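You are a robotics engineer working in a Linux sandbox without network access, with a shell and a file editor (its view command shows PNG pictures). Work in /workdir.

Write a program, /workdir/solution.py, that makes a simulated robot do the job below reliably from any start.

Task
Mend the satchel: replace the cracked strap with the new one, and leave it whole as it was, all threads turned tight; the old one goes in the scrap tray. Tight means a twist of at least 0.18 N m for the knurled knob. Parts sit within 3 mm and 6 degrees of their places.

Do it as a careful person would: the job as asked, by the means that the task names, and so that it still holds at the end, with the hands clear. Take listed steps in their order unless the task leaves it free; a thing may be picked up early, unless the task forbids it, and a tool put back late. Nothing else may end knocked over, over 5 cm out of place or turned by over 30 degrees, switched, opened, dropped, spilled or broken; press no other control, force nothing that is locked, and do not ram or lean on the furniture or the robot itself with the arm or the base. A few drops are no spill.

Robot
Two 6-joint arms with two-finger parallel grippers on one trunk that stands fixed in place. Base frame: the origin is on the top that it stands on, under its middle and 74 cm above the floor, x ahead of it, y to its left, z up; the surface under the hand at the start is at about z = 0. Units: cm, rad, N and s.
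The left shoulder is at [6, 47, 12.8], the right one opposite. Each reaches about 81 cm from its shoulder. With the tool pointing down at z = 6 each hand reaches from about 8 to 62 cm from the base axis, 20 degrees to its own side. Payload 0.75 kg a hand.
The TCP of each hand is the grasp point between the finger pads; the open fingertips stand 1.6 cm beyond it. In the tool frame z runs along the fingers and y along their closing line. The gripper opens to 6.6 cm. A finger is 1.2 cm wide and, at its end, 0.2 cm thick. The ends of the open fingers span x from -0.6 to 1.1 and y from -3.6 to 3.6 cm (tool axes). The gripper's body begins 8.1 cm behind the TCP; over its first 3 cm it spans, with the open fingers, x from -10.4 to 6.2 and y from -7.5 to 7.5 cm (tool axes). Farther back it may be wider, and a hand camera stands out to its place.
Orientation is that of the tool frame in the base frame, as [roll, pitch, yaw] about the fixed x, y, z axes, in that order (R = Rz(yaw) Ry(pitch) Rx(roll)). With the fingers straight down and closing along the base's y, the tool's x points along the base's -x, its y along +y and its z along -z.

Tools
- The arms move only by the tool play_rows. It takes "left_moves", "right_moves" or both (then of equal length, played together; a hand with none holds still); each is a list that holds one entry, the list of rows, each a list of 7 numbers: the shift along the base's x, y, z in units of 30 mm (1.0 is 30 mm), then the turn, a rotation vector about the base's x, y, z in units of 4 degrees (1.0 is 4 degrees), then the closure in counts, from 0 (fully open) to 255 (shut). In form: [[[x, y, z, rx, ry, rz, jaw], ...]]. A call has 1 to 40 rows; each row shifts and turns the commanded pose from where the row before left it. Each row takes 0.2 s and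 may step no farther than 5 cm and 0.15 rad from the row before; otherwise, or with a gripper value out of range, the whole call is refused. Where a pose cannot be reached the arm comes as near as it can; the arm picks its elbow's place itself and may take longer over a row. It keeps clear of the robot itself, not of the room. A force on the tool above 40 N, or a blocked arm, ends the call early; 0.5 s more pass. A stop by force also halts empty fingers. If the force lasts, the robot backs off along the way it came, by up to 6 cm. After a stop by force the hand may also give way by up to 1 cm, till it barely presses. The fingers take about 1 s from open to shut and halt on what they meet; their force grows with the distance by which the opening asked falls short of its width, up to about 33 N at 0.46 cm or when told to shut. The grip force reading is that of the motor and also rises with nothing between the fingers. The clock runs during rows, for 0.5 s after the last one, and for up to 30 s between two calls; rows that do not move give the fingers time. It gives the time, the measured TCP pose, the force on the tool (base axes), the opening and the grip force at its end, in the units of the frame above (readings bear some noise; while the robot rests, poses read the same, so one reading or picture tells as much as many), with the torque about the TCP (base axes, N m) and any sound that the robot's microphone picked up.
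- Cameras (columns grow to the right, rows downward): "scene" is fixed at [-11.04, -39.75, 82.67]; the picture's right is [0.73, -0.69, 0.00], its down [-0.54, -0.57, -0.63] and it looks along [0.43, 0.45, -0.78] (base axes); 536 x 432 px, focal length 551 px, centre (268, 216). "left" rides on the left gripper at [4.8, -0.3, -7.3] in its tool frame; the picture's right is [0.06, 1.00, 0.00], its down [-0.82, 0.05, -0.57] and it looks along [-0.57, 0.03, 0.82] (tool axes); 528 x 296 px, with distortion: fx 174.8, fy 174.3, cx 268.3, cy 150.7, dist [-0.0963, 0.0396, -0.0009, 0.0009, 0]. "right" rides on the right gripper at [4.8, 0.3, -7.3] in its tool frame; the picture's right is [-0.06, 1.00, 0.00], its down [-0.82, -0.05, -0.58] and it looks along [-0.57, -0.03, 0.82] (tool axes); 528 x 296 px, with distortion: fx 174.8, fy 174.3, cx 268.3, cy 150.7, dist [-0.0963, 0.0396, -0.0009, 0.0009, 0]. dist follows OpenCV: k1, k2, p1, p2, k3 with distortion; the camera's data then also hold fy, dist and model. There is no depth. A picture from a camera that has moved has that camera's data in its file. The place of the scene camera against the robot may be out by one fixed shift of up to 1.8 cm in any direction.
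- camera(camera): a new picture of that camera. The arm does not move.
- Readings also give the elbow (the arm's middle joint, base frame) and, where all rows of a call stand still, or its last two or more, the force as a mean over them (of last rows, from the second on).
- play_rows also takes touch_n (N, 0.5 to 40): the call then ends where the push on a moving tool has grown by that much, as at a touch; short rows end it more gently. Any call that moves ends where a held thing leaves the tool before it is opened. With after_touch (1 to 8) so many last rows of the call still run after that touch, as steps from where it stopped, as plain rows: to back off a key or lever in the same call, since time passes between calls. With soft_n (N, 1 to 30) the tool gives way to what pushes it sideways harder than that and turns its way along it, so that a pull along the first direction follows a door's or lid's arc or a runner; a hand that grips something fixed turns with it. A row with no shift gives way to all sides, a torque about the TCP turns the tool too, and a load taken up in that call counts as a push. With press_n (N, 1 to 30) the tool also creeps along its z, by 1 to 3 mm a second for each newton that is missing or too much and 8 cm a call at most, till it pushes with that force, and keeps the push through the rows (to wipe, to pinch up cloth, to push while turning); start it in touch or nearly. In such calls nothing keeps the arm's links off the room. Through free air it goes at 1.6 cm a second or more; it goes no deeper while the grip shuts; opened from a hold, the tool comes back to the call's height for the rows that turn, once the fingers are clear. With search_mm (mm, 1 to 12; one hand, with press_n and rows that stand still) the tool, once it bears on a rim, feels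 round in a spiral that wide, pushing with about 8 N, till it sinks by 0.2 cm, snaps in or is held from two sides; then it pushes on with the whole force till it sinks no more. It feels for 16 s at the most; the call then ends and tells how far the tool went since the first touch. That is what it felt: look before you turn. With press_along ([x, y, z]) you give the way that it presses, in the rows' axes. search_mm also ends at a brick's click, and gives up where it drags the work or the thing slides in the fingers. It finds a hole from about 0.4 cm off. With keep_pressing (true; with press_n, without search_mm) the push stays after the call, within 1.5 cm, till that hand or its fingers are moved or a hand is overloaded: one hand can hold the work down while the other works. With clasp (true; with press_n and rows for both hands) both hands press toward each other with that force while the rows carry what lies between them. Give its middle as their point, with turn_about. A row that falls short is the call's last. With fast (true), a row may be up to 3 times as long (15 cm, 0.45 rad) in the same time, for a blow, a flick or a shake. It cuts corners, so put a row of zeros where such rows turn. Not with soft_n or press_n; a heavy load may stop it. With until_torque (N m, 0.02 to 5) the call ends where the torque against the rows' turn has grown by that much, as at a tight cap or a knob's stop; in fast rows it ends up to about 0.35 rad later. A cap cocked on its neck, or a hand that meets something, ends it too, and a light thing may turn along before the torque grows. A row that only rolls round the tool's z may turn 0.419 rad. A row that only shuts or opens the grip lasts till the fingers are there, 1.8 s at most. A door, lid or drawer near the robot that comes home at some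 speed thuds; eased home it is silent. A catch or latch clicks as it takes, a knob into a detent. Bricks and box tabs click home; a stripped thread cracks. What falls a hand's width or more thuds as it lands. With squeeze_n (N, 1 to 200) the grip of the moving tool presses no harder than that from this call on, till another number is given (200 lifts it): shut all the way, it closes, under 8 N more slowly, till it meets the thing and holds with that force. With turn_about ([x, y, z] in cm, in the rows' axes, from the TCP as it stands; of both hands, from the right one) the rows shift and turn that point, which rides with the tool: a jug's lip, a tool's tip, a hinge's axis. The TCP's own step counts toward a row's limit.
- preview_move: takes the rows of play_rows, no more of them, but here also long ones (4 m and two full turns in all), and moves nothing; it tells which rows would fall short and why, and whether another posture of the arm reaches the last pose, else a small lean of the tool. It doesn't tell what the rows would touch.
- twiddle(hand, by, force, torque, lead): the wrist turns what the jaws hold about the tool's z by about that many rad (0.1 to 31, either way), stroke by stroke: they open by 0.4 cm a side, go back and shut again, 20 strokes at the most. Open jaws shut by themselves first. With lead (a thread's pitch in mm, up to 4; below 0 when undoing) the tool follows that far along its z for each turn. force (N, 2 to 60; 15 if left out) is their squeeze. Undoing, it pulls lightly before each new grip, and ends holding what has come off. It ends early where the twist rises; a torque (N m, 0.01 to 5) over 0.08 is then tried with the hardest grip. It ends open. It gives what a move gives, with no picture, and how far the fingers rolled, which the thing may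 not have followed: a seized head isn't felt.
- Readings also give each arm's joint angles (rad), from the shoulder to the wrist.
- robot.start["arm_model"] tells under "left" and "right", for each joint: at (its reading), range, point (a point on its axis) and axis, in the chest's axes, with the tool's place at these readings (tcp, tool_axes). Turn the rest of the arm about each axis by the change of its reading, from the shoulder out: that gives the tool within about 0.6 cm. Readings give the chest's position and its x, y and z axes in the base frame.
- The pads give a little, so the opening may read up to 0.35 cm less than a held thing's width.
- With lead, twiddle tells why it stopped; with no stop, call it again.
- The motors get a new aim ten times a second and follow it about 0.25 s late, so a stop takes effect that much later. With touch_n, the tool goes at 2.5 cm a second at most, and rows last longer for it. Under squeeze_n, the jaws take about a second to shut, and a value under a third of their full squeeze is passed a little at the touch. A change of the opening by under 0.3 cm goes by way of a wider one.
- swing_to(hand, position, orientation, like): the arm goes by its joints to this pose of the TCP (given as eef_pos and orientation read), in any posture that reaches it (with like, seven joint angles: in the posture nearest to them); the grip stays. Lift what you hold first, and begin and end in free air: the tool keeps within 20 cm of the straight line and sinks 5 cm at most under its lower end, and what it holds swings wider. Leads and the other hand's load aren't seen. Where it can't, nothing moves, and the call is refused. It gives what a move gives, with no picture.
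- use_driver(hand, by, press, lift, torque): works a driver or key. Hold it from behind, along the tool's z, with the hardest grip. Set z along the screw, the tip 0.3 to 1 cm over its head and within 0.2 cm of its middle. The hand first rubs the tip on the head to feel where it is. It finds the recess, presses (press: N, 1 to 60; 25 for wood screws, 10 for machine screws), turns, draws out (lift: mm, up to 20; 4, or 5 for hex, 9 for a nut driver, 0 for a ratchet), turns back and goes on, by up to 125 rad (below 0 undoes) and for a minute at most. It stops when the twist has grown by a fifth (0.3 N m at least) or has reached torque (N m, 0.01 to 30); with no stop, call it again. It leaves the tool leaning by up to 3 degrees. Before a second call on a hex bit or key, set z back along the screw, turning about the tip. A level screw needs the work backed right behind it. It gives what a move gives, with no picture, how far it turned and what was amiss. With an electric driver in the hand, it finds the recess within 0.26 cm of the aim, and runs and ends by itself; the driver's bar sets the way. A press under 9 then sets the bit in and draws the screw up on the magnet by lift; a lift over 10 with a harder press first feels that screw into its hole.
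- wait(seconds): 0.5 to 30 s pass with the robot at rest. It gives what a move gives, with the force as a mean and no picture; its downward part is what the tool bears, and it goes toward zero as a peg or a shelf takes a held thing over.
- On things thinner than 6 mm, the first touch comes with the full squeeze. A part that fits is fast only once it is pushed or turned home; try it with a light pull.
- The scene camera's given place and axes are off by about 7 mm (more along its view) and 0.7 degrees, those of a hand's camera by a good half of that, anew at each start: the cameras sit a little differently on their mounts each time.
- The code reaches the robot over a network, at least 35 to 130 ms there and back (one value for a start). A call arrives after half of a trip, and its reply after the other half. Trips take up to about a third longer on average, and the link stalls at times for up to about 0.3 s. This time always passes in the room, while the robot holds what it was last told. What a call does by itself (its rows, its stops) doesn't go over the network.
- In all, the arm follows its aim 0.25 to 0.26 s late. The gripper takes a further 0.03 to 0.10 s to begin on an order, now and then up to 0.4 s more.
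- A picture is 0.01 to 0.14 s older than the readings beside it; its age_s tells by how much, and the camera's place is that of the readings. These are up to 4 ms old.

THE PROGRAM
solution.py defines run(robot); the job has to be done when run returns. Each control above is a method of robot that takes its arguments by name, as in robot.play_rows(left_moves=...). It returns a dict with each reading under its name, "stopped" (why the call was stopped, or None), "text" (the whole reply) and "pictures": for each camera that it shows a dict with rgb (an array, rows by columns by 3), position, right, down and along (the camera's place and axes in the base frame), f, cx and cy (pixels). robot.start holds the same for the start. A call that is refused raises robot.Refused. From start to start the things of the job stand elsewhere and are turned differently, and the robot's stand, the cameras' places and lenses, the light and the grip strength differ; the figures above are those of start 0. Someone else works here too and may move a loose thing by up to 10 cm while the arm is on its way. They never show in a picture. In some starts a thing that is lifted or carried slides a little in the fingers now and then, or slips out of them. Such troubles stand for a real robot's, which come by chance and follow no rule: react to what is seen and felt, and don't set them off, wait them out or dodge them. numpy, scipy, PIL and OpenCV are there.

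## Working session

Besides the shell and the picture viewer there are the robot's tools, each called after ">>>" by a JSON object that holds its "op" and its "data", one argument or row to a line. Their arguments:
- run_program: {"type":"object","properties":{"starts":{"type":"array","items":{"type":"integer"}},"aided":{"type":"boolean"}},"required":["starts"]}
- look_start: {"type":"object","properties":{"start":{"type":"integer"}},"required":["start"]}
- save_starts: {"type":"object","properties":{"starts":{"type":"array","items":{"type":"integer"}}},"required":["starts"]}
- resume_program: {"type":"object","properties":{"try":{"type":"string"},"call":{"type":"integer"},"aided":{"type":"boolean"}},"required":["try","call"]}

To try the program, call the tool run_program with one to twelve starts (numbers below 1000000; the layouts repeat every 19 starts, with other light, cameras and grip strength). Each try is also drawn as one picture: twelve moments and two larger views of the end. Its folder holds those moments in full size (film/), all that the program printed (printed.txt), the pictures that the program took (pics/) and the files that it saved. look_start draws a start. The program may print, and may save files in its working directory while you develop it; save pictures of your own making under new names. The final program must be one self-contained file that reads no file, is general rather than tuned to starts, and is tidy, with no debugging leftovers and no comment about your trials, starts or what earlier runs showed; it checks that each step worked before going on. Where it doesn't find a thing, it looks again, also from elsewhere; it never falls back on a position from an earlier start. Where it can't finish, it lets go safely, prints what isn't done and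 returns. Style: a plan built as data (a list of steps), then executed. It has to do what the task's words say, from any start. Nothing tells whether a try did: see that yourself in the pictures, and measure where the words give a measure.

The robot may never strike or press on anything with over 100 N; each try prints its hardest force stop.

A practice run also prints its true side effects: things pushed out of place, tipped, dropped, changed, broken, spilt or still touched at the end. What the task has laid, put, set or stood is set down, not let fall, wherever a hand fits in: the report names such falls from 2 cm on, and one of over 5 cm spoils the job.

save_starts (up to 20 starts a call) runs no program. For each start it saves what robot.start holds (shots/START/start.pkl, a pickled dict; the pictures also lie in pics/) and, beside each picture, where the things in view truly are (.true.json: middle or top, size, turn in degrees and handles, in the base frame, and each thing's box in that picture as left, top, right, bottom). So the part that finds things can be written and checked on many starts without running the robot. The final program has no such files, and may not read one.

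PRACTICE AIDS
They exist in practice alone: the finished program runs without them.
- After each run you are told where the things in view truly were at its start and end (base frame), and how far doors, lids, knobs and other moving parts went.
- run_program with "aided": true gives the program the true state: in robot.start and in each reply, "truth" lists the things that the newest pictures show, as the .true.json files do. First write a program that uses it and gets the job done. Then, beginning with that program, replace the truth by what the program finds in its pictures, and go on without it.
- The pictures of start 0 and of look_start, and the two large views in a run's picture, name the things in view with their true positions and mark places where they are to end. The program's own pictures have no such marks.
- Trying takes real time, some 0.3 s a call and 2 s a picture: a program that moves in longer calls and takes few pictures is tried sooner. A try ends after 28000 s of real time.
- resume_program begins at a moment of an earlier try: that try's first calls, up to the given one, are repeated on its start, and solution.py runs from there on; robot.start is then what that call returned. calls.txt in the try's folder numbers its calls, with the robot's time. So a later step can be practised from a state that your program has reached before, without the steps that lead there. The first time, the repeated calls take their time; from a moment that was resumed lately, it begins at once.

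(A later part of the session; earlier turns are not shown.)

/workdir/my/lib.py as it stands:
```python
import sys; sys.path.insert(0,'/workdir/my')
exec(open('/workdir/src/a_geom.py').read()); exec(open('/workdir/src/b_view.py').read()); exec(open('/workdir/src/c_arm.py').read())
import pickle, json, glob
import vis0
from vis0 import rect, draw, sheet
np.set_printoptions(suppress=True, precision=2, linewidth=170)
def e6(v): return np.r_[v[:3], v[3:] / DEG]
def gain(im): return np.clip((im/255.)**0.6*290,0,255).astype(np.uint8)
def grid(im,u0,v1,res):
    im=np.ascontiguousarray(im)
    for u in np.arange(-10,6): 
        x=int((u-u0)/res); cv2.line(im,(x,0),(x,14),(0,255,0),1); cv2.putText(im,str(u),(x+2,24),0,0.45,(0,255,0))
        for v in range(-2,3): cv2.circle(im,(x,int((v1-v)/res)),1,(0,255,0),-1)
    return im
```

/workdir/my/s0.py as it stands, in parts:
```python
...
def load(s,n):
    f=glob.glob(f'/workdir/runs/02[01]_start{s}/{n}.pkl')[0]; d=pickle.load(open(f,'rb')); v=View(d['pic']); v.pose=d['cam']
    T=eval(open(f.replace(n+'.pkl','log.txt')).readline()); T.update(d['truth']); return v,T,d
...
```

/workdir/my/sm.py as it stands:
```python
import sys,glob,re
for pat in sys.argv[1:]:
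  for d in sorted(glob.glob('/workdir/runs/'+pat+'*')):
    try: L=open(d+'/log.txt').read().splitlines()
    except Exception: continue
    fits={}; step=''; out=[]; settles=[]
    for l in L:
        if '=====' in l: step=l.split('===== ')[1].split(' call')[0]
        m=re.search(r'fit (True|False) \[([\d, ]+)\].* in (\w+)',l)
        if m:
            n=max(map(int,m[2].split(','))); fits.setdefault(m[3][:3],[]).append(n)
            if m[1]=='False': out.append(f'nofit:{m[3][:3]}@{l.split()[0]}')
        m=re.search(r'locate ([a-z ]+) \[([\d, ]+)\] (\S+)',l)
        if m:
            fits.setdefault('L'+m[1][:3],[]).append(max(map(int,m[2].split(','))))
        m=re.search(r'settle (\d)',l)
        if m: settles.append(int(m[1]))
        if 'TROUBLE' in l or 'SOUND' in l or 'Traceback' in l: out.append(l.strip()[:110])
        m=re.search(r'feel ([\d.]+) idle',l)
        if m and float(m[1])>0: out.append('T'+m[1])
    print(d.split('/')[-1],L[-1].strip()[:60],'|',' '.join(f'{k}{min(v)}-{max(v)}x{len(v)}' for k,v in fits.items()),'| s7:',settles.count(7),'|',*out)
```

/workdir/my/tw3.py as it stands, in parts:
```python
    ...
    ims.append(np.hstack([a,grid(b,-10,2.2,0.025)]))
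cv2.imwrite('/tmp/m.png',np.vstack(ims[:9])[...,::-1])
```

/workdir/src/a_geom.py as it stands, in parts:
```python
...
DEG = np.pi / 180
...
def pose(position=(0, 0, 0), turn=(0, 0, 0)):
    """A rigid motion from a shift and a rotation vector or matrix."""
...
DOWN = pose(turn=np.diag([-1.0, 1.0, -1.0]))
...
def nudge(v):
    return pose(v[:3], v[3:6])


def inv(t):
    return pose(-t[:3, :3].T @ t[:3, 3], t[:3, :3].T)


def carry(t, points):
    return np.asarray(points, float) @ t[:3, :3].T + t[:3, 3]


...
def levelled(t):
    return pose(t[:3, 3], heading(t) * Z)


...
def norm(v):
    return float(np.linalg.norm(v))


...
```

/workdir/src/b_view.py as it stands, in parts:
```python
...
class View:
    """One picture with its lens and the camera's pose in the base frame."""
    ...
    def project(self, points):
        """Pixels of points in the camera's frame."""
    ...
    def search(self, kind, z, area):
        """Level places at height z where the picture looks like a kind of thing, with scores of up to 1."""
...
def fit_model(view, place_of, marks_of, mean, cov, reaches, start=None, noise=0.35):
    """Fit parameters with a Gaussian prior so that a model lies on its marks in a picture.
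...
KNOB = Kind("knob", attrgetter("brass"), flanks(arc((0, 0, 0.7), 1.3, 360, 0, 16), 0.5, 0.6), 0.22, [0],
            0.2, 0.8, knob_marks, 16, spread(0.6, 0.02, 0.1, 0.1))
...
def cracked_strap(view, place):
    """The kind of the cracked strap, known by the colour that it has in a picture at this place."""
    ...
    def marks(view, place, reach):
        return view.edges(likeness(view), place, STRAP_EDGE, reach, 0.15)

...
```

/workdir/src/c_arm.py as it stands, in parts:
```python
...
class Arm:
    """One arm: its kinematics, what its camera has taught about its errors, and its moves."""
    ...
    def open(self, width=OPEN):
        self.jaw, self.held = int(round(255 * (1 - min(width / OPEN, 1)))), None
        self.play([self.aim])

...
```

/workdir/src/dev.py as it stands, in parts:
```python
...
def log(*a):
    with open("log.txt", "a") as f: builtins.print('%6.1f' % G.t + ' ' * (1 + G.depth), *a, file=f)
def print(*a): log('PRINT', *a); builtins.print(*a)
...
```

View /workdir/runs/028_start44/film.png

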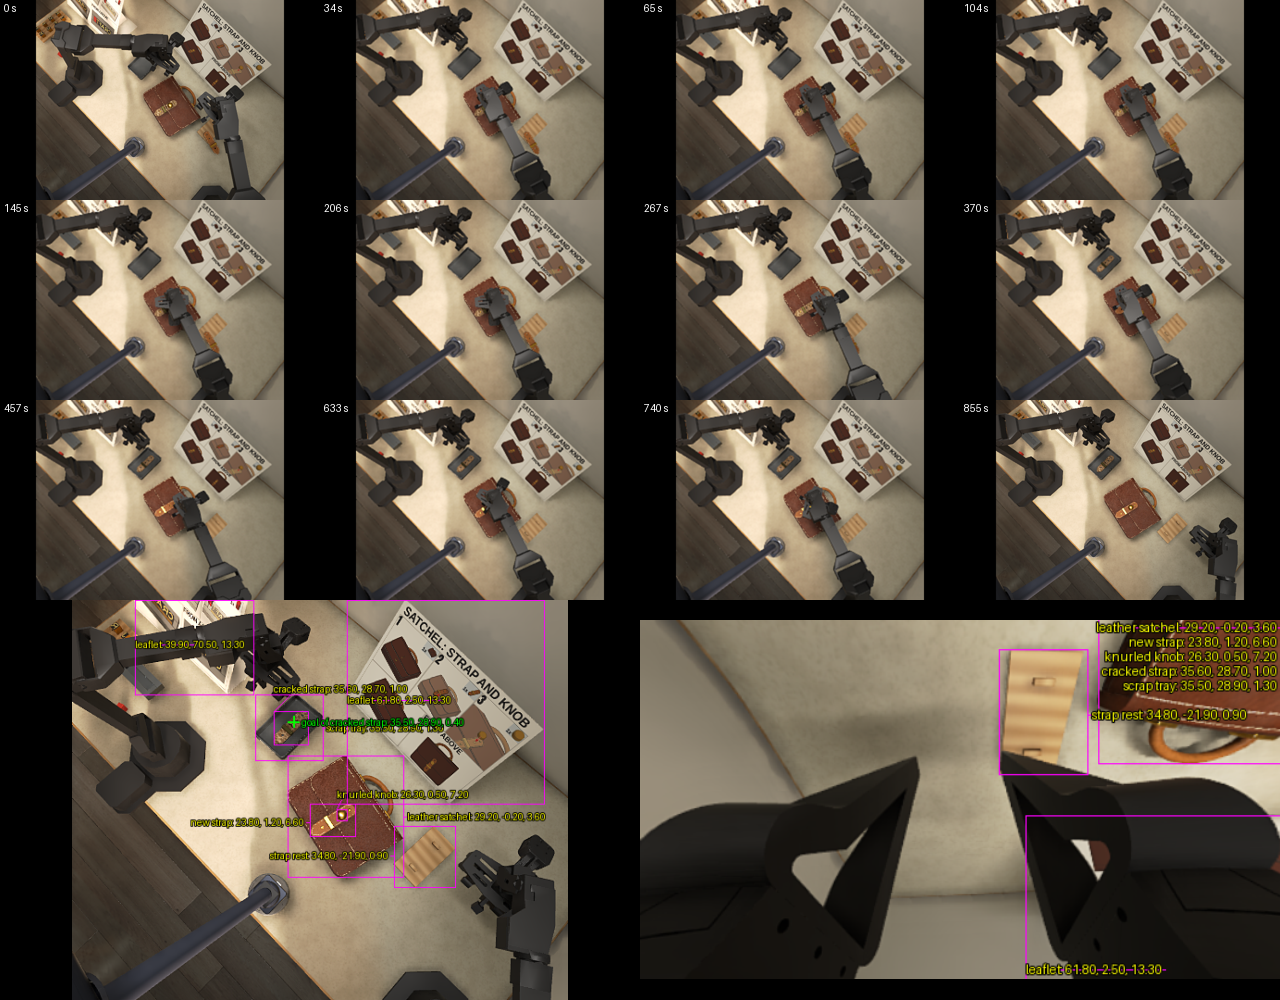

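>>> {"op": "run_program", "data": {
  "starts": [46,47,48,49,50,51,52,53,54,55,56],
  "aided": true
}}

```text
start 46: the program ran to its end; ended at 813 s after 527 calls; force stops 0; side effects: none; picture: runs/029_start46/film.png
truly, at the start (base frame, cm): leather satchel middle [33.6, -7.6, 3.6], turned -90.0 degrees; new strap middle [39.6, -34.0, 1.4], turned 91.0 degrees; knurled knob middle [30.6, -7.6, 7.2], turned -90.0 degrees; cracked strap middle [28.0, -7.6, 6.6], turned -90.0 degrees; scrap tray top [38.9, 15.0, 0.4], turned -88.0 degrees; strap rest middle [37.8, -37.6, 0.9], turned -99.0 degrees; scrap tray middle [38.9, 15.0, 1.3], turned -88.0 degrees; leaflet middle [59.8, -18.8, 13.3], turned -85.0 degrees
truly, at the end (base frame, cm): leather satchel middle [32.8, -8.1, 3.6], turned -89.0 degrees; new strap middle [27.1, -8.1, 6.6], turned -89.0 degrees; knurled knob middle [29.8, -8.1, 7.2], turned -139.0 degrees; cracked strap middle [38.9, 14.9, 1.0], turned -88.0 degrees; scrap tray top [38.9, 15.0, 0.4], turned -88.0 degrees; strap rest middle [37.8, -37.6, 0.9], turned -99.0 degrees; scrap tray middle [38.9, 15.0, 1.3], turned -88.0 degrees; leaflet middle [59.8, -18.8, 13.3], turned -85.0 degrees; leaflet middle [39.9, 60.5, 13.3], turned -90.0 degrees
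The satchel is mended.

start 47: the program ran to its end; ended at 782 s after 515 calls; force stops 0; side effects: none; picture: runs/029_start47/film.png
truly, at the start (base frame, cm): leather satchel middle [26.2, -3.7, 3.6], turned -107.0 degrees; new strap middle [14.4, -23.9, 1.1], turned 96.0 degrees; knurled knob middle [23.3, -2.8, 7.2], turned -107.0 degrees; cracked strap middle [20.8, -2.0, 6.6], turned -107.0 degrees; scrap tray top [27.9, 21.5, 0.4], turned -90.0 degrees; leaflet middle [53.9, -2.4, 13.3], turned -89.0 degrees; scrap tray middle [27.9, 21.5, 1.3], turned -90.0 degrees; strap rest middle [17.7, -28.7, 0.9], turned -83.0 degrees
truly, at the end (base frame, cm): leather satchel middle [25.8, -4.1, 3.6], turned -107.0 degrees; new strap middle [20.4, -2.4, 6.6], turned -107.0 degrees; knurled knob middle [22.9, -3.2, 7.2], turned -179.0 degrees; cracked strap middle [28.0, 21.2, 1.0], turned -90.0 degrees; scrap tray top [27.9, 21.5, 0.4], turned -90.0 degrees; scrap tray middle [27.9, 21.5, 1.3], turned -90.0 degrees; strap rest middle [17.7, -28.6, 0.9], turned -83.0 degrees; leaflet middle [53.9, -2.4, 13.3], turned -89.0 degrees; leaflet middle [29.9, 65.5, 13.3], turned -90.0 degrees
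The satchel is mended.

start 48: the program ran to its end; ended at 757 s after 506 calls; force stops 0; side effects: none; picture: runs/029_start48/film.png
truly, at the start (base frame, cm): leather satchel middle [23.6, -4.6, 3.6], turned -72.0 degrees; new strap middle [22.6, -38.0, 0.6], turned 65.0 degrees; knurled knob middle [20.7, -5.5, 7.2], turned -72.0 degrees; cracked strap middle [18.2, -6.3, 6.6], turned -72.0 degrees; scrap tray top [21.0, 23.5, 0.4], turned -124.0 degrees; leaflet middle [53.8, 6.2, 13.3], turned -90.0 degrees; scrap tray middle [21.0, 23.5, 1.3], turned -124.0 degrees; strap rest middle [17.1, -30.2, 0.9], turned -72.0 degrees
truly, at the end (base frame, cm): leather satchel middle [23.3, -5.2, 3.6], turned -72.0 degrees; new strap middle [17.9, -6.9, 6.6], turned -72.0 degrees; knurled knob middle [20.4, -6.1, 7.2], turned -102.0 degrees; cracked strap middle [21.3, 23.2, 1.0], turned -124.0 degrees; scrap tray top [21.1, 23.5, 0.4], turned -124.0 degrees; scrap tray middle [21.1, 23.5, 1.3], turned -124.0 degrees; strap rest middle [17.1, -30.2, 0.9], turned -72.0 degrees; leaflet middle [53.8, 6.2, 13.3], turned -90.0 degrees; leaflet middle [29.9, 65.5, 13.3], turned -90.0 degrees
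The satchel is mended.

start 49: the program ran to its end; ended at 766 s after 504 calls; force stops 0; side effects: none; picture: runs/029_start49/film.png
truly, at the start (base frame, cm): leather satchel middle [22.7, -1.9, 3.6], turned -93.0 degrees; new strap middle [28.7, -34.8, 1.0], turned -151.0 degrees; knurled knob middle [19.7, -1.8, 7.2], turned -93.0 degrees; cracked strap middle [17.0, -1.7, 6.6], turned -93.0 degrees; scrap tray top [21.4, 28.0, 0.4], turned -102.0 degrees; leaflet middle [51.7, 10.9, 13.3], turned -90.0 degrees; strap rest middle [25.4, -26.2, 0.9], turned -83.0 degrees; scrap tray middle [21.4, 28.0, 1.3], turned -102.0 degrees
truly, at the end (base frame, cm): leather satchel middle [22.5, -2.4, 3.6], turned -92.0 degrees; new strap middle [16.9, -2.1, 6.6], turned -92.0 degrees; knurled knob middle [19.5, -2.3, 7.2], turned -144.0 degrees; cracked strap middle [21.7, 27.7, 1.0], turned -102.0 degrees; scrap tray top [21.4, 28.0, 0.4], turned -102.0 degrees; strap rest middle [25.4, -26.2, 0.9], turned -83.0 degrees; scrap tray middle [21.4, 28.0, 1.3], turned -102.0 degrees; leaflet middle [51.7, 10.9, 13.3], turned -90.0 degrees; leaflet middle [29.9, 70.5, 13.3], turned -90.0 degrees
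The satchel is mended.

start 50: the program ran to its end; ended at 919 s after 584 calls; force stops 0; side effects: none; picture: runs/029_start50/film.png
truly, at the start (base frame, cm): leather satchel middle [22.7, -0.7, 3.6], turned -115.0 degrees; new strap middle [19.9, -33.9, 1.1], turned 128.0 degrees; knurled knob middle [20.0, 0.6, 7.2], turned -115.0 degrees; cracked strap middle [17.6, 1.7, 6.6], turned -115.0 degrees; scrap tray top [38.1, 27.1, 0.4], turned -62.0 degrees; strap rest middle [23.8, -26.2, 0.9], turned -114.0 degrees; scrap tray middle [38.1, 27.1, 1.3], turned -62.0 degrees; leaflet middle [55.9, -9.0, 13.3], turned -82.0 degrees
truly, at the end (base frame, cm): leather satchel middle [22.4, -1.7, 3.6], turned -115.0 degrees; new strap middle [17.2, 0.7, 6.6], turned -115.0 degrees; knurled knob middle [19.7, -0.4, 7.2], turned 171.0 degrees; cracked strap middle [38.1, 26.8, 1.0], turned -62.0 degrees; scrap tray top [38.1, 27.1, 0.4], turned -62.0 degrees; scrap tray middle [38.1, 27.1, 1.3], turned -62.0 degrees; strap rest middle [23.8, -26.2, 0.9], turned -114.0 degrees; leaflet middle [55.9, -9.0, 13.3], turned -82.0 degrees; leaflet middle [34.9, 70.5, 13.3], turned -90.0 degrees
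Could not fit the new strap: stopped in row 17 (right hand): the held thing left the tool; the commanded pose is now the measured one.
Could not pick up the knob: stopped in row 7 (right hand): the held thing left the tool; the commanded pose is now the measured one.
The satchel is mended.

start 51: the program ran to its end; ended at 849 s after 561 calls; force stops 0; side effects: none; picture: runs/029_start51/film.png
truly, at the start (base frame, cm): leather satchel middle [26.5, 1.6, 3.6], turned -71.0 degrees; new strap middle [32.4, -28.2, 1.0], turned 158.0 degrees; knurled knob middle [23.7, 0.6, 7.2], turned -71.0 degrees; cracked strap middle [21.2, -0.3, 6.6], turned -71.0 degrees; scrap tray top [32.3, 27.8, 0.4], turned -67.0 degrees; scrap tray middle [32.3, 27.8, 1.3], turned -67.0 degrees; strap rest middle [23.4, -24.3, 0.9], turned -100.0 degrees; leaflet middle [63.0, -3.9, 13.3], turned -90.0 degrees
truly, at the end (base frame, cm): leather satchel middle [26.0, 0.6, 3.6], turned -71.0 degrees; new strap middle [20.7, -1.2, 6.6], turned -71.0 degrees; knurled knob middle [23.1, -0.4, 7.2], turned -102.0 degrees; cracked strap middle [32.5, 27.8, 1.0], turned -67.0 degrees; scrap tray top [32.3, 27.8, 0.4], turned -67.0 degrees; scrap tray middle [32.3, 27.8, 1.3], turned -67.0 degrees; strap rest middle [23.4, -24.3, 0.9], turned -100.0 degrees; leaflet middle [63.0, -3.9, 13.3], turned -90.0 degrees; leaflet middle [39.9, 70.5, 13.3], turned -90.0 degrees
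Could not pick up the knob: the knob is not where it was.
The satchel is mended.

start 52: the program ran to its end; ended at 797 s after 529 calls; force stops 0; side effects: none; picture: runs/029_start52/film.png
truly, at the start (base frame, cm): leather satchel middle [24.2, -0.8, 3.6], turned -75.0 degrees; new strap middle [36.5, -32.4, 0.6], turned -76.0 degrees; knurled knob middle [21.3, -1.6, 7.2], turned -75.0 degrees; cracked strap middle [18.8, -2.3, 6.6], turned -75.0 degrees; scrap tray top [43.4, 27.5, 0.4], turned -75.0 degrees; strap rest middle [38.2, -25.5, 0.9], turned -85.0 degrees; scrap tray middle [43.4, 27.5, 1.3], turned -75.0 degrees; leaflet middle [60.7, -5.4, 13.3], turned -84.0 degrees
truly, at the end (base frame, cm): leather satchel middle [23.8, -1.6, 3.6], turned -74.0 degrees; new strap middle [18.3, -3.1, 6.6], turned -74.0 degrees; knurled knob middle [20.9, -2.4, 7.2], turned -124.0 degrees; cracked strap middle [43.5, 27.4, 1.0], turned -75.0 degrees; scrap tray top [43.4, 27.5, 0.4], turned -75.0 degrees; strap rest middle [38.2, -25.5, 0.9], turned -85.0 degrees; scrap tray middle [43.4, 27.5, 1.3], turned -75.0 degrees; leaflet middle [60.7, -5.4, 13.3], turned -84.0 degrees; leaflet middle [39.9, 70.5, 13.3], turned -90.0 degrees
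The satchel is mended.

start 53: the program ran to its end; ended at 778 s after 528 calls; force stops 0; side effects: none; picture: runs/029_start53/film.png
truly, at the start (base frame, cm): leather satchel middle [28.1, 0.5, 3.6], turned -63.0 degrees; new strap middle [30.6, -30.9, 0.6], turned 81.0 degrees; knurled knob middle [25.4, -0.8, 7.2], turned -63.0 degrees; cracked strap middle [23.1, -2.0, 6.6], turned -63.0 degrees; scrap tray top [38.0, 27.4, 0.4], turned -95.0 degrees; scrap tray middle [38.0, 27.4, 1.3], turned -95.0 degrees; strap rest middle [36.0, -23.0, 0.9], turned -90.0 degrees; leaflet middle [59.4, -2.6, 13.3], turned -82.0 degrees
truly, at the end (base frame, cm): leather satchel middle [27.6, -0.2, 3.6], turned -63.0 degrees; new strap middle [22.5, -2.7, 6.6], turned -64.0 degrees; knurled knob middle [24.9, -1.6, 7.2], turned -90.0 degrees; cracked strap middle [38.4, 27.3, 1.0], turned -95.0 degrees; scrap tray top [38.0, 27.4, 0.4], turned -95.0 degrees; scrap tray middle [38.0, 27.4, 1.3], turned -95.0 degrees; strap rest middle [36.0, -23.0, 0.9], turned -90.0 degrees; leaflet middle [59.4, -2.6, 13.3], turned -82.0 degrees; leaflet middle [39.9, 70.5, 13.3], turned -90.0 degrees
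Could not pick up the new strap: stopped in row 7 (right hand): the held thing left the tool; the commanded pose is now the measured one.
The satchel is mended.

start 54: the program ran to its end; ended at 838 s after 540 calls; force stops 0; side effects: none; picture: runs/029_start54/film.png
truly, at the start (base frame, cm): leather satchel middle [25.0, -1.4, 3.6], turned -91.0 degrees; new strap middle [26.9, -24.9, 1.4], turned 113.0 degrees; knurled knob middle [22.0, -1.4, 7.2], turned -91.0 degrees; cracked strap middle [19.4, -1.3, 6.6], turned -91.0 degrees; scrap tray top [16.7, 22.5, 0.4], turned -97.0 degrees; strap rest middle [21.9, -21.0, 0.9], turned -90.0 degrees; leaflet middle [53.5, 1.2, 13.3], turned -89.0 degrees; scrap tray middle [16.7, 22.5, 1.3], turned -97.0 degrees
truly, at the end (base frame, cm): leather satchel middle [24.7, -2.1, 3.6], turned -90.0 degrees; new strap middle [19.0, -2.1, 6.6], turned -90.0 degrees; knurled knob middle [21.7, -2.1, 7.2], turned -140.0 degrees; cracked strap middle [16.7, 22.2, 1.0], turned -97.0 degrees; scrap tray top [16.7, 22.5, 0.4], turned -97.0 degrees; strap rest middle [21.9, -21.0, 0.9], turned -90.0 degrees; scrap tray middle [16.7, 22.5, 1.3], turned -97.0 degrees; leaflet middle [53.5, 1.2, 13.3], turned -89.0 degrees; leaflet middle [29.9, 70.5, 13.3], turned -90.0 degrees
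The satchel is mended.

start 55: the program ran to its end; ended at 397 s after 197 calls; force stops 0; side effects: none; picture: runs/029_start55/film.png
truly, at the start (base frame, cm): leather satchel middle [32.9, -8.2, 3.6], turned -86.0 degrees; new strap middle [39.2, -36.5, 1.1], turned -82.0 degrees; knurled knob middle [29.9, -8.4, 7.2], turned -86.0 degrees; cracked strap middle [27.3, -8.6, 6.6], turned -86.0 degrees; scrap tray top [35.2, 14.5, 0.4], turned -96.0 degrees; scrap tray middle [35.2, 14.5, 1.3], turned -96.0 degrees; strap rest middle [44.6, -30.2, 0.9], turned -80.0 degrees; leaflet middle [61.2, -0.8, 13.3], turned -84.0 degrees
truly, at the end (base frame, cm): leather satchel middle [32.9, -8.2, 3.6], turned -85.0 degrees; new strap middle [39.2, -36.5, 1.1], turned -82.0 degrees; knurled knob middle [32.8, -14.1, 6.8], turned -99.0 degrees; cracked strap middle [27.3, -8.6, 6.6], turned -85.0 degrees; scrap tray top [35.2, 14.5, 0.4], turned -96.0 degrees; strap rest middle [44.6, -30.2, 0.9], turned -80.0 degrees; scrap tray middle [35.2, 14.5, 1.3], turned -96.0 degrees; leaflet middle [39.9, 60.5, 13.3], turned -90.0 degrees; leaflet middle [61.2, -0.8, 13.3], turned -84.0 degrees
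Could not take off the cracked strap: the fingers do not get down beside the satchel.
Could not take off the cracked strap: the cracked strap is not to be found.
Could not take off the cracked strap: the cracked strap is not to be found.
Could not take off the cracked strap: the cracked strap is not to be found.
Could not take off the cracked strap: the cracked strap is not to be found.
Not done: take off the cracked strap; lay the cracked strap in the scrap tray; pick up the new strap; fit the new strap; pick up the knob; start the knob on its thread; turn the knob tight; check the new strap; clear the hand.

start 56: the program ran to its end; ended at 798 s after 536 calls; force stops 0; side effects: none; picture: runs/029_start56/film.png
truly, at the start (base frame, cm): leather satchel middle [35.8, -0.4, 3.6], turned -103.0 degrees; new strap middle [32.5, -32.2, 1.2], turned 137.0 degrees; knurled knob middle [32.9, 0.3, 7.2], turned -103.0 degrees; cracked strap middle [30.3, 0.9, 6.6], turned -103.0 degrees; scrap tray top [47.0, 25.8, 0.4], turned -89.0 degrees; strap rest middle [31.7, -26.6, 0.9], turned -56.0 degrees; scrap tray middle [47.0, 25.8, 1.3], turned -89.0 degrees; leaflet middle [62.7, -3.9, 13.3], turned -92.0 degrees
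truly, at the end (base frame, cm): leather satchel middle [35.3, -1.1, 3.6], turned -102.0 degrees; new strap middle [29.8, 0.1, 6.6], turned -102.0 degrees; knurled knob middle [32.4, -0.5, 7.2], turned -154.0 degrees; cracked strap middle [47.1, 25.8, 1.0], turned -89.0 degrees; scrap tray top [47.0, 25.8, 0.4], turned -89.0 degrees; strap rest middle [31.7, -26.6, 0.9], turned -56.0 degrees; scrap tray middle [47.0, 25.8, 1.3], turned -89.0 degrees; leaflet middle [39.9, 70.5, 13.3], turned -90.0 degrees; leaflet middle [62.7, -3.9, 13.3], turned -92.0 degrees
Could not pick up the new strap: row 1 steps farther than a row can; nothing moved.
The satchel is mended.
```

```bash
cd /workdir && python my/sm.py 029 | cut -c1-260; awk '/===== take off/{f=1} f' runs/029_start55/log.txt | cut -c1-200 | head -60
```

```text
029_start46 813.1  PRINT The satchel is mended. | scr33-52x3 sat68-106x32 Lkno18-21x3 Lcra60-60x1 new53-54x3 Lnew51-54x4 | s7: 2 | T0.29
029_start47 782.3  PRINT The satchel is mended. | scr31-52x3 sat63-111x32 Lkno19-22x3 Lcra58-58x1 new6-48x4 Lnew47-54x4 | s7: 2 | nofit:new@320.8 T0.3
029_start48 757.4  PRINT The satchel is mended. | scr39-54x3 sat78-119x32 Lkno22-29x3 Lcra60-60x1 new53-54x3 Lnew51-54x4 | s7: 0 | T0.31
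029_start49 765.8  PRINT The satchel is mended. | scr37-54x3 sat69-127x32 Lkno20-27x3 Lcra60-60x1 new53-54x3 Lnew53-54x4 | s7: 0 | T0.32
029_start50 919.2  PRINT The satchel is mended. | scr33-51x3 sat61-107x36 Lkno17-23x5 Lcra57-57x1 new35-56x6 Lnew54-54x4 | s7: 1 | 379.3  TROUBLE stopped in row 17 (right hand): the held thing left the tool; the commanded pose is now the mea 482.2  TROUBLE sto
029_start51 848.6  PRINT The satchel is mended. | scr39-52x3 sat61-104x37 Lkno14-27x5 Lcra58-58x1 new47-53x3 Lnew52-54x4 | s7: 1 | 403.1  TROUBLE the knob is not where it was T0.25 T0.23 T0.23
029_start52 797.1  PRINT The satchel is mended. | scr37-54x3 sat57-109x32 Lkno18-27x3 Lcra60-60x1 new43-50x3 Lnew52-54x4 | s7: 1 | T0.3
029_start53 778.4  PRINT The satchel is mended. | scr43-54x3 sat57-114x32 Lkno16-28x3 Lcra60-60x1 new39-48x6 Lnew52-54x4 | s7: 0 | 336.2  TROUBLE stopped in row 7 (right hand): the held thing left the tool; the commanded pose is now the meas T0.29
029_start54 837.9  PRINT The satchel is mended. | scr37-50x3 sat68-123x35 Lkno22-24x3 Lcra58-58x1 new49-52x3 Lnew52-54x6 | s7: 0 | T0.3
029_start55 396.9  PRINT Not done: take off the cracked strap; lay the c | scr49-49x1 sat69-104x18 Lkno21-21x1 | s7: 0 | 281.2  TROUBLE the fingers do not get down beside the satchel 309.8  TROUBLE the cracked strap is not to be found 336.6  TROUBLE the cracke
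029_start56 798.0  PRINT The satchel is mended. | scr37-50x3 sat70-113x32 Lkno19-28x3 Lcra59-59x1 new0-55x7 Lnew52-54x4 | s7: 0 | nofit:new@337.0 337.0  Traceback (most recent call last): T0.31
 247.6  ===== take off the cracked strap call 114
 253.5  PIC p18
 253.5  search satchel 5.9957800932354015 [(0.53, 29.9, -9.5, 4.0)]
 253.5  fit True [104, 103, 103, 103] place [29.72 -8.25  5.99 -0.03 -0.02  6.12] l in satch [ -3.06   0.81  11.84 -13.16  -3.18   0.68] F [-2.1  5.7 -1.5] tw -0.01 w 6.61
 255.2  PIC p19
 255.2  search satchel 5.993184300266529 [(0.55, 29.7, -8.3, 4.0)]
 255.2  fit True [85, 85, 85, 85] place [29.67 -8.24  5.99 -0.03 -0.04  5.7 ] l in satch [-2.09  0.    6.   -9.68 -2.68  0.2 ] F [-1.6  3.7 -0.7] tw 0.07 w 6.61
 255.2  PIC p20
 255.2  fit True [83] place [29.66 -8.21  5.99 -0.02 -0.04  5.67] l in satch [-2.07 -0.04  6.01 -9.75 -2.7   0.21] F [-1.6  3.7 -0.7] tw 0.07 w 6.61
 258.0  PIC p21
 258.0  fit True [90] place [29.65 -8.24  5.99 -0.03 -0.04  5.82] l in satch [-3.51  0.13  4.5  -5.55 -1.5  -0.14] F [-1.7  6.   0.1] tw -0.05 w 4.39
 264.0  settle 3 [ -2  9 -44] [15 -3 13] [-2 7 2] [-5.54 -1.98  0.04]
 266.1  sink True 0.01/0 0.01/1 l in satch [-3.57 -0.07  3.62 -6.11 -1.52  0.02] F [ 2.7 -5.1  0.9] tw -0.05 w 4.39
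 267.3  PIC p22
 267.3  fit True [69] place [29.65 -8.25  5.99 -0.03 -0.04  5.53] l in satch [-5.94  0.07  4.34 -5.62 -1.31 -0.09] F [ 1.9 -6.3  0.3] tw -0.04 w 4.39
 269.4  settle 1 [-2 -2 6] [-3.99 -1.31 -0.02]
 273.1  sink True 0.08/-0 0.24/0 0.42/0 0.42/1 l in satch [-5.97 -0.09  3.24 -4.33 -0.94 -0.02] F [ 2.  -3.9  0.6] tw -0.02 w 4.39
 274.3  PIC p23
 274.3  fit True [96] place [29.66 -8.26  5.99 -0.04 -0.04  5.45] l in satch [-3.53  0.06  4.64 -5.44 -1.49  0.25] F [-2.2  5.7 -1. ] tw 0.03 w 4.39
 276.4  settle 1 [ 7 1 -3] [-5.71 -1.93  0.19]
 281.2  sink True -0.03/-1 0.33/0 0.41/-0 0.64/-2 0.61/-0 l in satch [-3.6   0.06  2.96 -5.94 -1.38  0.17] F [ 1.2 -1.9 -0.3] tw -0.06 w 4.39
 281.2  TROUBLE the fingers do not get down beside the satchel
 281.2  PRINT Could not take off the cracked strap: the fingers do not get down beside the satchel.
 283.1  rise 2.56 2.56 l in satch [-3.61  0.09  5.52 -7.82 -1.86  0.16] F [ 1.1 -2.1 -0.2] tw 0.00 w 4.39
 285.1  ===== take off the cracked strap call 145
 291.0  PIC p24
 291.0  search cracked strap 0.5 []
 291.0  search cracked strap 6.0 []
 297.0  PIC p25
 297.0  search cracked strap 0.5 []
 297.0  search cracked strap 6.0 []
 302.3  PIC p26
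 302.3  search cracked strap 0.5 []
 302.3  search cracked strap 6.0 []
 306.1  PIC p27
 306.1  search cracked strap 0.5 []
 306.1  search cracked strap 6.0 []
 309.8  PIC p28
 309.8  search cracked strap 0.5 []
 309.8  search cracked strap 6.0 []
 309.8  TROUBLE the cracked strap is not to be found
 309.8  PRINT Could not take off the cracked strap: the cracked strap is not to be found.
 312.0  rise 2 1.96 l in satch [  3.95  38.09  17.95   0.05   0.14 -50.56] F [-0.4  0.4 -1.9] tw 0.02 w 6.61
 313.5  ===== take off the cracked strap call 159
 317.6  PIC p29
 317.6  search cracked strap 0.5 []
 317.6  search cracked strap 6.0 []
 323.7  PIC p30
 323.7  search cracked strap 0.5 []
 323.7  search cracked strap 6.0 []
 329.0  PIC p31
 329.0  search cracked strap 0.5 []
 329.0  search cracked strap 6.0 []
 332.9  PIC p32
 332.9  search cracked strap 0.5 []
 332.9  search cracked strap 6.0 []
 336.6  PIC p33
 336.6  search cracked strap 0.5 []
 336.6  search cracked strap 6.0 []
 336.6  TROUBLE the cracked strap is not to be found
```

```bash
cd /workdir; awk '/===== pick up the new/{f=1} /===== fit the/{f=0} f' runs/029_start56/log.txt | cut -c1-200 | head -24; echo; awk '/===== pick up the knob/{f=1} /===== start the/{f=0} f' runs/029_start51/log.txt | grep -v "satchel" | cut -c1-160 | head -14; echo;  awk '/===== fit the new/{f=1} /===== pick up the knob/{f=0} f' runs/029_start50/log.txt | cut -c1-200 | head -16
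```

```text
 321.9  ===== pick up the new strap call 166
 324.8  PIC p24
 324.8  search new strap 0.5 [(0.91, 30.8, -33.6, -136.0), (0.68, 25.2, -9.2, 168.0), (0.66, 33.2, -4.8, 72.0)]
 324.8  search new strap 6.0 [(0.61, 30.8, -9.2, 72.0), (0.56, 33.2, -28.0, 40.0)]
 332.5  PIC p25
 332.5  search new strap 0.5 [(0.96, 30.2, -33.8, -136.0)]
 332.5  fit True [50, 50, 50, 50] place [  30.55  -33.64    0.29    1.36    0.49 -134.67] r in new s [-3.38  0.25 11.6   0.08 -1.27 -1.32] F [-1.6 -0.7 -0.9] tw 0.07 w 6.6
 334.0  PIC p26 new ([33.7, -35.5, 0.7], 123.0, 2)
 334.0  search new strap 0.2924495216760352 [(0.97, 31.1, -36.2, -144.0)]
 334.0  fit True [6, 8, 49, 49] place [  31.33  -36.13   -0.29    2.71   -0.64 -145.01] r in new s [-4.41 -3.08  8.65 -1.33 -1.45 10.46] F [-0.3  0.5 -0.3] tw -0.01 w 6.6
 337.0  PIC p27 new ([34.9, -39.6, 0.6], 115.0, 0)
 337.0  fit False [0] place [  31.33  -36.13   -0.29    2.71   -0.64 -145.01] r in new s [-3.55  0.01  4.67  0.05  0.14  3.81] F [0.1 0.1 1. ] tw -0.01 w 4.39
 337.0  search new strap -0.2875757198876395 [(0.72, 32.3, -40.3, -160.0)]
 337.0  fit True [0, 0, 41, 39] place [  32.42  -40.44    0.06   -1.02   -0.02 -157.  ] r in new s [-3.91 -5.17  4.46  1.21  2.71 15.63] F [0.1 0.1 1. ] tw -0.01 w 4.39
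 337.0  Traceback (most recent call last):
  File "solution.py", line 1179, in action
    try: return step.action(job)
                ~~~~~~~~~~~^^^^^
  File "solution.py", line 1013, in take_new_strap
    pick_strap(self.arm)
    ~~~~~~~~~~^^^^^^^^^^
  File "solution.py", line 732, in pick_strap
    arm.settle(arm.at(along, 0, 3.6), 0.08, down)
    ~~~~~~~~~~^^^^^^^^^^^^^^^^^^^^^^^^^^^^^^^^^^^

 393.9  ===== pick up the knob call 218
 395.4  PIC p32
 395.4  fit True [84, 84, 84, 84] place [24.78 -0.07  6.   -0.01 -0.   18.46] r in satch [-2.12 -0.15 11.01 -0.12 -0.1  -0.23] F [-1.4 -3.4 -0.4] tw -0.01 w 5.0
 397.1  PIC p33
 397.1  fit True [80, 80, 80, 80] place [24.8  -0.14  6.   -0.03 -0.01 18.44] r in satch [-1.89  0.1   6.21  0.03 -0.15 -0.05] F [0.7 0.7 1.5] tw -0.04 w 5.04
 399.0  PIC p34
 399.0  fit True [66] place [24.84 -0.15  6.   -0.01 -0.01 18.78] r in satch [ 1.33 -5.93  5.85 -0.26  0.02 -0.07] F [2.1 4.1 0.9] tw -0.05 w 5.04
 399.0  search knob 6.0 [(1.0, 28.8, -5.2, 0.0), (1.0, 29.0, -4.8, 0.0), (1.0, 29.2, -5.0, 0.0)]
 399.0  search knob 0 []
 399.0  locate knob [25, 25] [ 0.35  0.09  0.   -0.01 -0.    0.  ]
 403.1  PIC p35
 403.1  locate knob [14, 14] None
 403.1  TROUBLE the knob is not where it was
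 403.1  PRINT Could not pick up the knob: the knob is not where it was.

 373.2  ===== fit the new strap call 190
 379.3  STOPPED stopped in row 17 (right hand): the held thing left the tool; the commanded pose is now the measured one w 0.12 F [ 1.   2.3 -0.7] 
 379.3  TROUBLE stopped in row 17 (right hand): the held thing left the tool; the commanded pose is now the measured one
 379.3  PRINT Could not fit the new strap: stopped in row 17 (right hand): the held thing left the tool; the commanded pose is now the measured one.
 381.4  rise 2 3.2 r in satch [  2.88  -9.41   9.32  -1.87  -0.59 -32.26] F [-0.2  0.2 -1.3] tw -0.01 w 0.0
 383.8  ===== pick up the new strap call 195
 389.9  PIC p28 new ([17.4, -18.6, 4.0], 175.0, 26)
 389.9  search new strap 0.5 [(0.57, 17.6, -20.0, -88.0)]
 389.9  search new strap 6.0 []
 397.3  PIC p29
 397.3  search new strap 0.5 [(0.88, 17.8, -15.8, 88.0), (0.81, 17.8, -23.0, -88.0)]
 397.3  fit True [18, 38, 16, 22] place [ 17.65 -20.91   1.86  18.68  16.28 -88.23] r in new s [ -7.6    0.06   7.91  -1.91 -21.91   2.13] F [-1.5 -2.4  0.2] tw 0.03 w 6.6
 398.9  PIC p30
 398.9  search new strap 1.8599500137387384 [(0.8, 17.5, -22.3, -96.0), (0.79, 17.9, -15.1, 88.0)]
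 398.9  fit True [45, 42, 31, 45] place [ 17.56 -20.79   2.13  22.17  14.1  -88.63] r in new s [ -6.03   0.52   5.89  -5.49 -22.98   1.64] F [-0.3 -0.1  1.6] tw 0.04 w 6.6
 403.1  PIC p31
```

```bash
cd /workdir; grep -n "leat (" runs/024_start14/log.txt | cut -c1-120 | head; grep -n "=====" runs/024_start14/log.txt | head -8; cat > my/rch.py <<'EOF'
from lib import *
class R: pass
rows=[]
for s in range(19):
    r=R(); r.start=pickle.load(open(f'/workdir/shots/{s}/start.pkl','rb'))
    T={}
    for f in glob.glob(f'/workdir/shots/{s}/pics/*.true.json')+glob.glob(f'/workdir/shots/{s}/*.true.json'):
        j=json.load(open(f)); j=j if isinstance(j,list) else j.get('things',j)
        for t in j:
            if 'centre' in t: T[t['name']]=t
    A={k:Arm(r,k) for k in ('left','right')}
    def st(a,p):
        return norm(p+20*Z-a.pivots[1])
    k=T['leather satchel']; S=pose((*k['centre'][:2],6),(k['yaw']+90)*DEG*Z)@pose((-3,0,0))
    out=f"{s:2d} stud {S[:2,3]} R {st(A['right'],carry(S,[0,0,3])):.1f} L {st(A['left'],carry(S,[0,0,3])):.1f} keeper R {st(A['right'],carry(S,[-3.55,0,3])):.1f} L {st(A['left'],carry(S,[-3.55,0,3])):.1f}"
    if 'scrap tray' in T: t=T['scrap tray']; out+=f" tray {t['centre'][:2]} L {st(A['left'],np.r_[t['centre'][:2],3]):.1f} R {st(A['right'],np.r_[t['centre'][:2],3]):.1f}"
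    if 'new strap' in T: t=T['new strap']; out+=f" new {t['centre'][:2]} R {st(A['right'],np.r_[t['centre'][:2],3]):.1f}"
    print(out)
print(A['left'].pivots, A['left'].limits)
EOF
cd my; python rch.py
```

```text
 0 stud [32.8  -0.35] R 56.2 L 56.8 keeper R 54.5 L 55.2 tray [29.6, 22.6] L 35.4 R 74.2 new [19.0, -7.1] R 43.2
 1 stud [20.09 -4.37] R 47.7 L 55.7 keeper R 47.6 L 54.1 tray [21.9, 21.8] L 31.5 R 71.3 new [26.7, -38.7] R 24.5
 2 stud [24.45  0.17] R 53.2 L 52.9 keeper R 51.1 L 52.8 tray [24.3, 28.1] L 28.2 R 78.0 new [29.6, -24.7] R 34.0
 3 stud [27.2   1.68] R 55.5 L 52.6 keeper R 55.1 L 50.5 tray [37.4, 26.6] L 38.8 R 80.7 new [47.4, -31.2] R 45.5
 4 stud [24.   -5.48] R 48.1 L 57.8 keeper R 46.1 L 57.7 tray [32.6, 19.2] L 39.8 R 72.1 new [36.1, -35.0] R 34.0
 5 stud [26.71 -1.41] R 52.6 L 55.1 keeper R 51.1 L 54.1 tray [20.7, 24.0] L 29.1 R 73.2 new [22.3, -29.0] R 26.3
 6 stud [26.89  1.53] R 55.3 L 52.6 keeper R 54.8 L 50.6 tray [35.5, 28.9] L 36.1 R 82.1 new [28.6, -26.5] R 32.2
 7 stud [25.91 -6.64] R 47.8 L 59.5 keeper R 46.7 L 58.1 tray [26.9, 21.8] L 34.3 R 72.6 new [43.6, -29.5] R 42.7
 8 stud [30.6 -7.6] R 49.2 L 62.0 keeper R 47.5 L 60.7 tray [38.9, 15.0] L 47.0 R 70.9 new [39.6, -34.0] R 37.4
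 9 stud [23.33 -2.82] R 50.1 L 55.2 keeper R 50.0 L 53.3 tray [27.9, 21.5] L 35.1 R 72.6 new [14.4, -23.9] R 26.6
10 stud [20.75 -5.53] R 46.9 L 56.9 keeper R 45.0 L 57.2 tray [21.0, 23.5] L 29.7 R 72.8 new [22.6, -38.0] R 21.5
11 stud [19.7  -1.74] R 50.0 L 53.2 keeper R 49.3 L 52.2 tray [21.4, 28.0] L 26.5 R 77.2 new [28.7, -34.8] R 27.7
12 stud [19.98  0.57] R 52.2 L 51.1 keeper R 52.8 L 49.0 tray [38.1, 27.1] L 39.1 R 81.4 new [19.9, -33.9] R 21.7
13 stud [23.66  0.62] R 53.3 L 52.2 keeper R 51.3 L 52.2 tray [32.3, 27.8] L 34.1 R 80.0 new [32.4, -28.2] R 34.0
14 stud [21.3  -1.58] R 50.6 L 53.4 keeper R 48.8 L 53.4 tray [43.4, 27.5] L 43.4 R 84.0 new [36.5, -32.4] R 35.3
15 stud [25.43 -0.86] R 52.6 L 54.1 keeper R 50.1 L 54.5 tray [38.0, 27.4] L 38.9 R 81.6 new [30.6, -30.9] R 31.1
16 stud [22.   -1.35] R 51.0 L 53.4 keeper R 50.1 L 52.4 tray [16.7, 22.5] L 28.6 R 71.1 new [26.9, -24.9] R 32.1
17 stud [29.91 -8.41] R 48.2 L 62.5 keeper R 46.3 L 61.4 tray [35.2, 14.5] L 44.8 R 68.8 new [39.2, -36.5] R 36.3
18 stud [32.88  0.27] R 56.8 L 56.3 keeper R 55.9 L 54.0 tray [47.0, 25.8] L 47.3 R 84.2 new [32.5, -32.2] R 32.0
[[ 6.01 46.99  7.98]
 [ 6.01 46.99 12.78]
 [14.23 36.86 40.45]
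 [26.4  21.85 45.63]
 [32.48 14.35 48.23]
 [32.34 14.52 37.76]] [[-3.05  3.05]
 [-1.82  1.22]
 [ 0.03  3.11]
 [-3.05  3.05]
 [-1.83  2.2 ]
 [-3.05  3.05]]
```

```bash
cd /workdir; grep -n "PIC" runs/024_start14/log.txt | grep -i "leat\|satch" | cut -c1-200 | head -6; cat > my/cs3.py <<'EOF'
from lib import *
run=sys.argv[1]
d=pickle.load(open(f'/workdir/runs/{run}/{sys.argv[2]}.pkl','rb')); v=View(d['pic']); v.pose=d['cam']
K=cracked_strap(v,d['place']); ims=[]
for n in sys.argv[2:]:
    d=pickle.load(open(f'/workdir/runs/{run}/{n}.pkl','rb')); v=View(d['pic']); v.pose=d['cam']
    h=sorted(v.search(K._replace(least=0.4),6,((8,52),(-46,46))),key=lambda h:-h[0])[:2]
    print(n,[(round(float(s),2),p[:2,3]) for s,p in h])
    ims.append(np.hstack([d['pic']['rgb'][...,::-1],np.repeat((K.image(v)*255).astype(np.uint8)[...,None],3,2)]))
cv2.imwrite('/tmp/m.png',np.vstack(ims))
EOF
cd my; python cs3.py 029_start55 p20 p24 p25 p26
```

```text
p20 [(0.89, array([30. , -8.4])), (0.71, array([22.4, -8.8]))]
p24 [(0.68, array([30. , -7.6])), (0.52, array([22.8, -7.6]))]
p25 []
p26 [(0.6, array([29.6, -8.8])), (0.57, array([22.8, -8.8]))]
```

View /tmp/m.png

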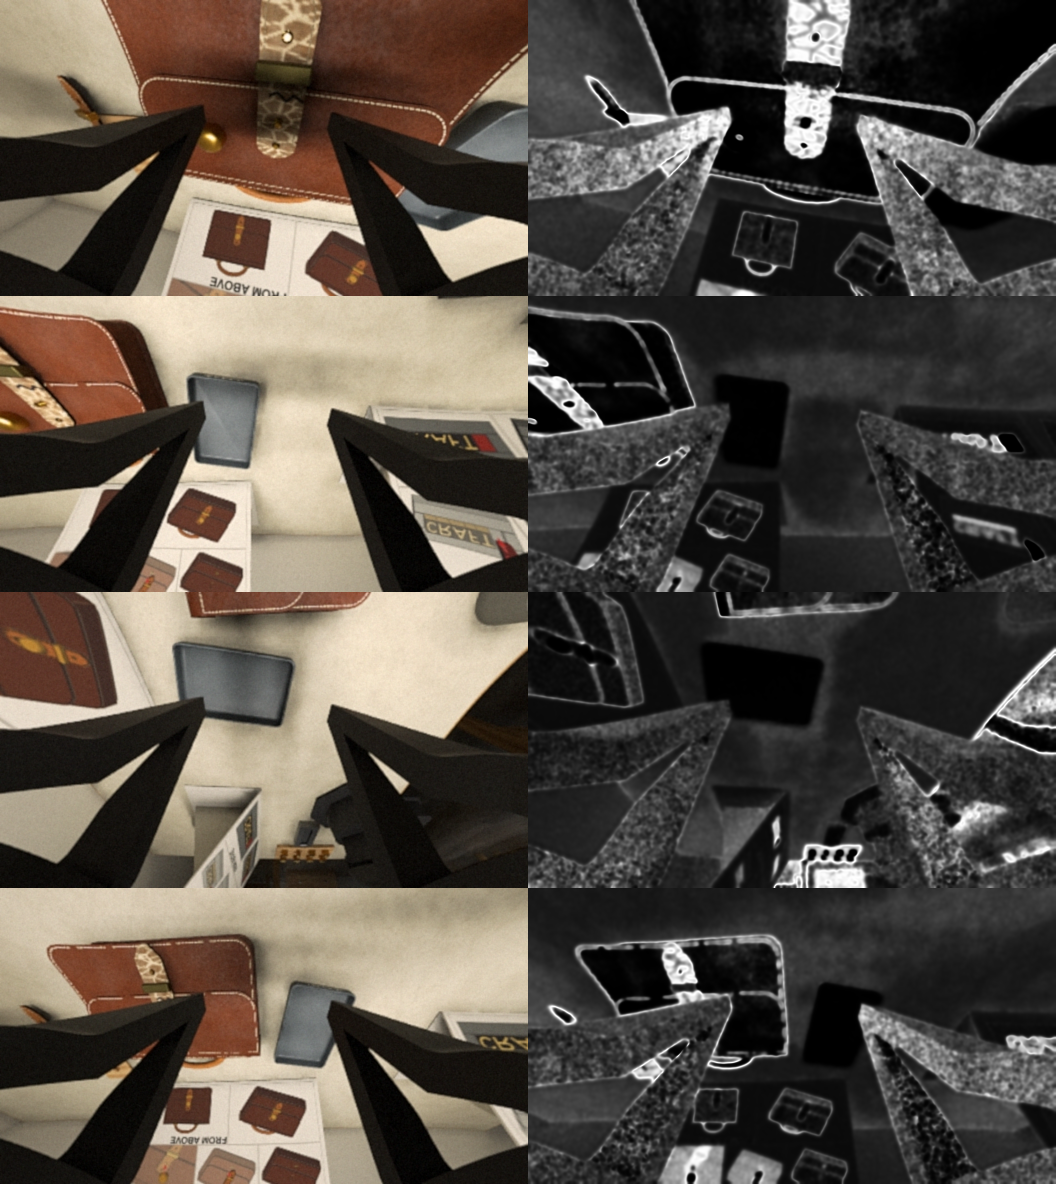

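```bash
cd /workdir/my; cat > kn3.py <<'EOF'
from lib import *
ims=[]; 
for run in sorted(glob.glob('/workdir/runs/02[89]_start*')):
    L=open(run+'/log.txt').read().splitlines()
    for i,l in enumerate(L):
        if 'PIC' in l and 'locate knob' in L[i+1]:
            n=l.split('PIC ')[1].split()[0]
            d=pickle.load(open(f'{run}/{n}.pkl','rb')); v=View(d['pic']); v.pose=d['cam']
            g=levelled(d['tool']@DOWN); g[2,3]=6.0
            base=inv(v.pose)@g
            p,_,m=fit_model(v,lambda w: base@nudge(w),KNOB.marks,np.zeros(6),np.diag(KNOB.sd**2),(14,8,5,3,3,2))
            allm=KNOB.marks(v,base@nudge(p),3)
            im=cv2.resize(d['pic']['rgb'],None,fx=3,fy=3,interpolation=cv2.INTER_CUBIC); im=gain(im)
            for q in allm[:,3:5]: cv2.circle(im,tuple(int(t) for t in (q+0.5)*3),2,(255,0,0),-1)
            for q in m[:,3:5]: cv2.circle(im,tuple(int(t) for t in (q+0.5)*3),2,(0,255,0),-1)
            c=(v.project(carry(base@nudge(p),[0,0,0.7]))*3).astype(int)
            im=np.ascontiguousarray(im[c[1]-100:c[1]+100,c[0]-130:c[0]+130]); cv2.putText(im,f'{run[-2:]} {len(m)}/{len(allm)}',(3,15),0,0.5,(255,255,255))
            ims.append(im)
ims=ims[:15]
cv2.imwrite('/tmp/m.png',np.vstack([np.hstack(ims[i:i+5]) for i in range(0,15,5)])[...,::-1])
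EOF
python kn3.py
```

```text
(no output)
```

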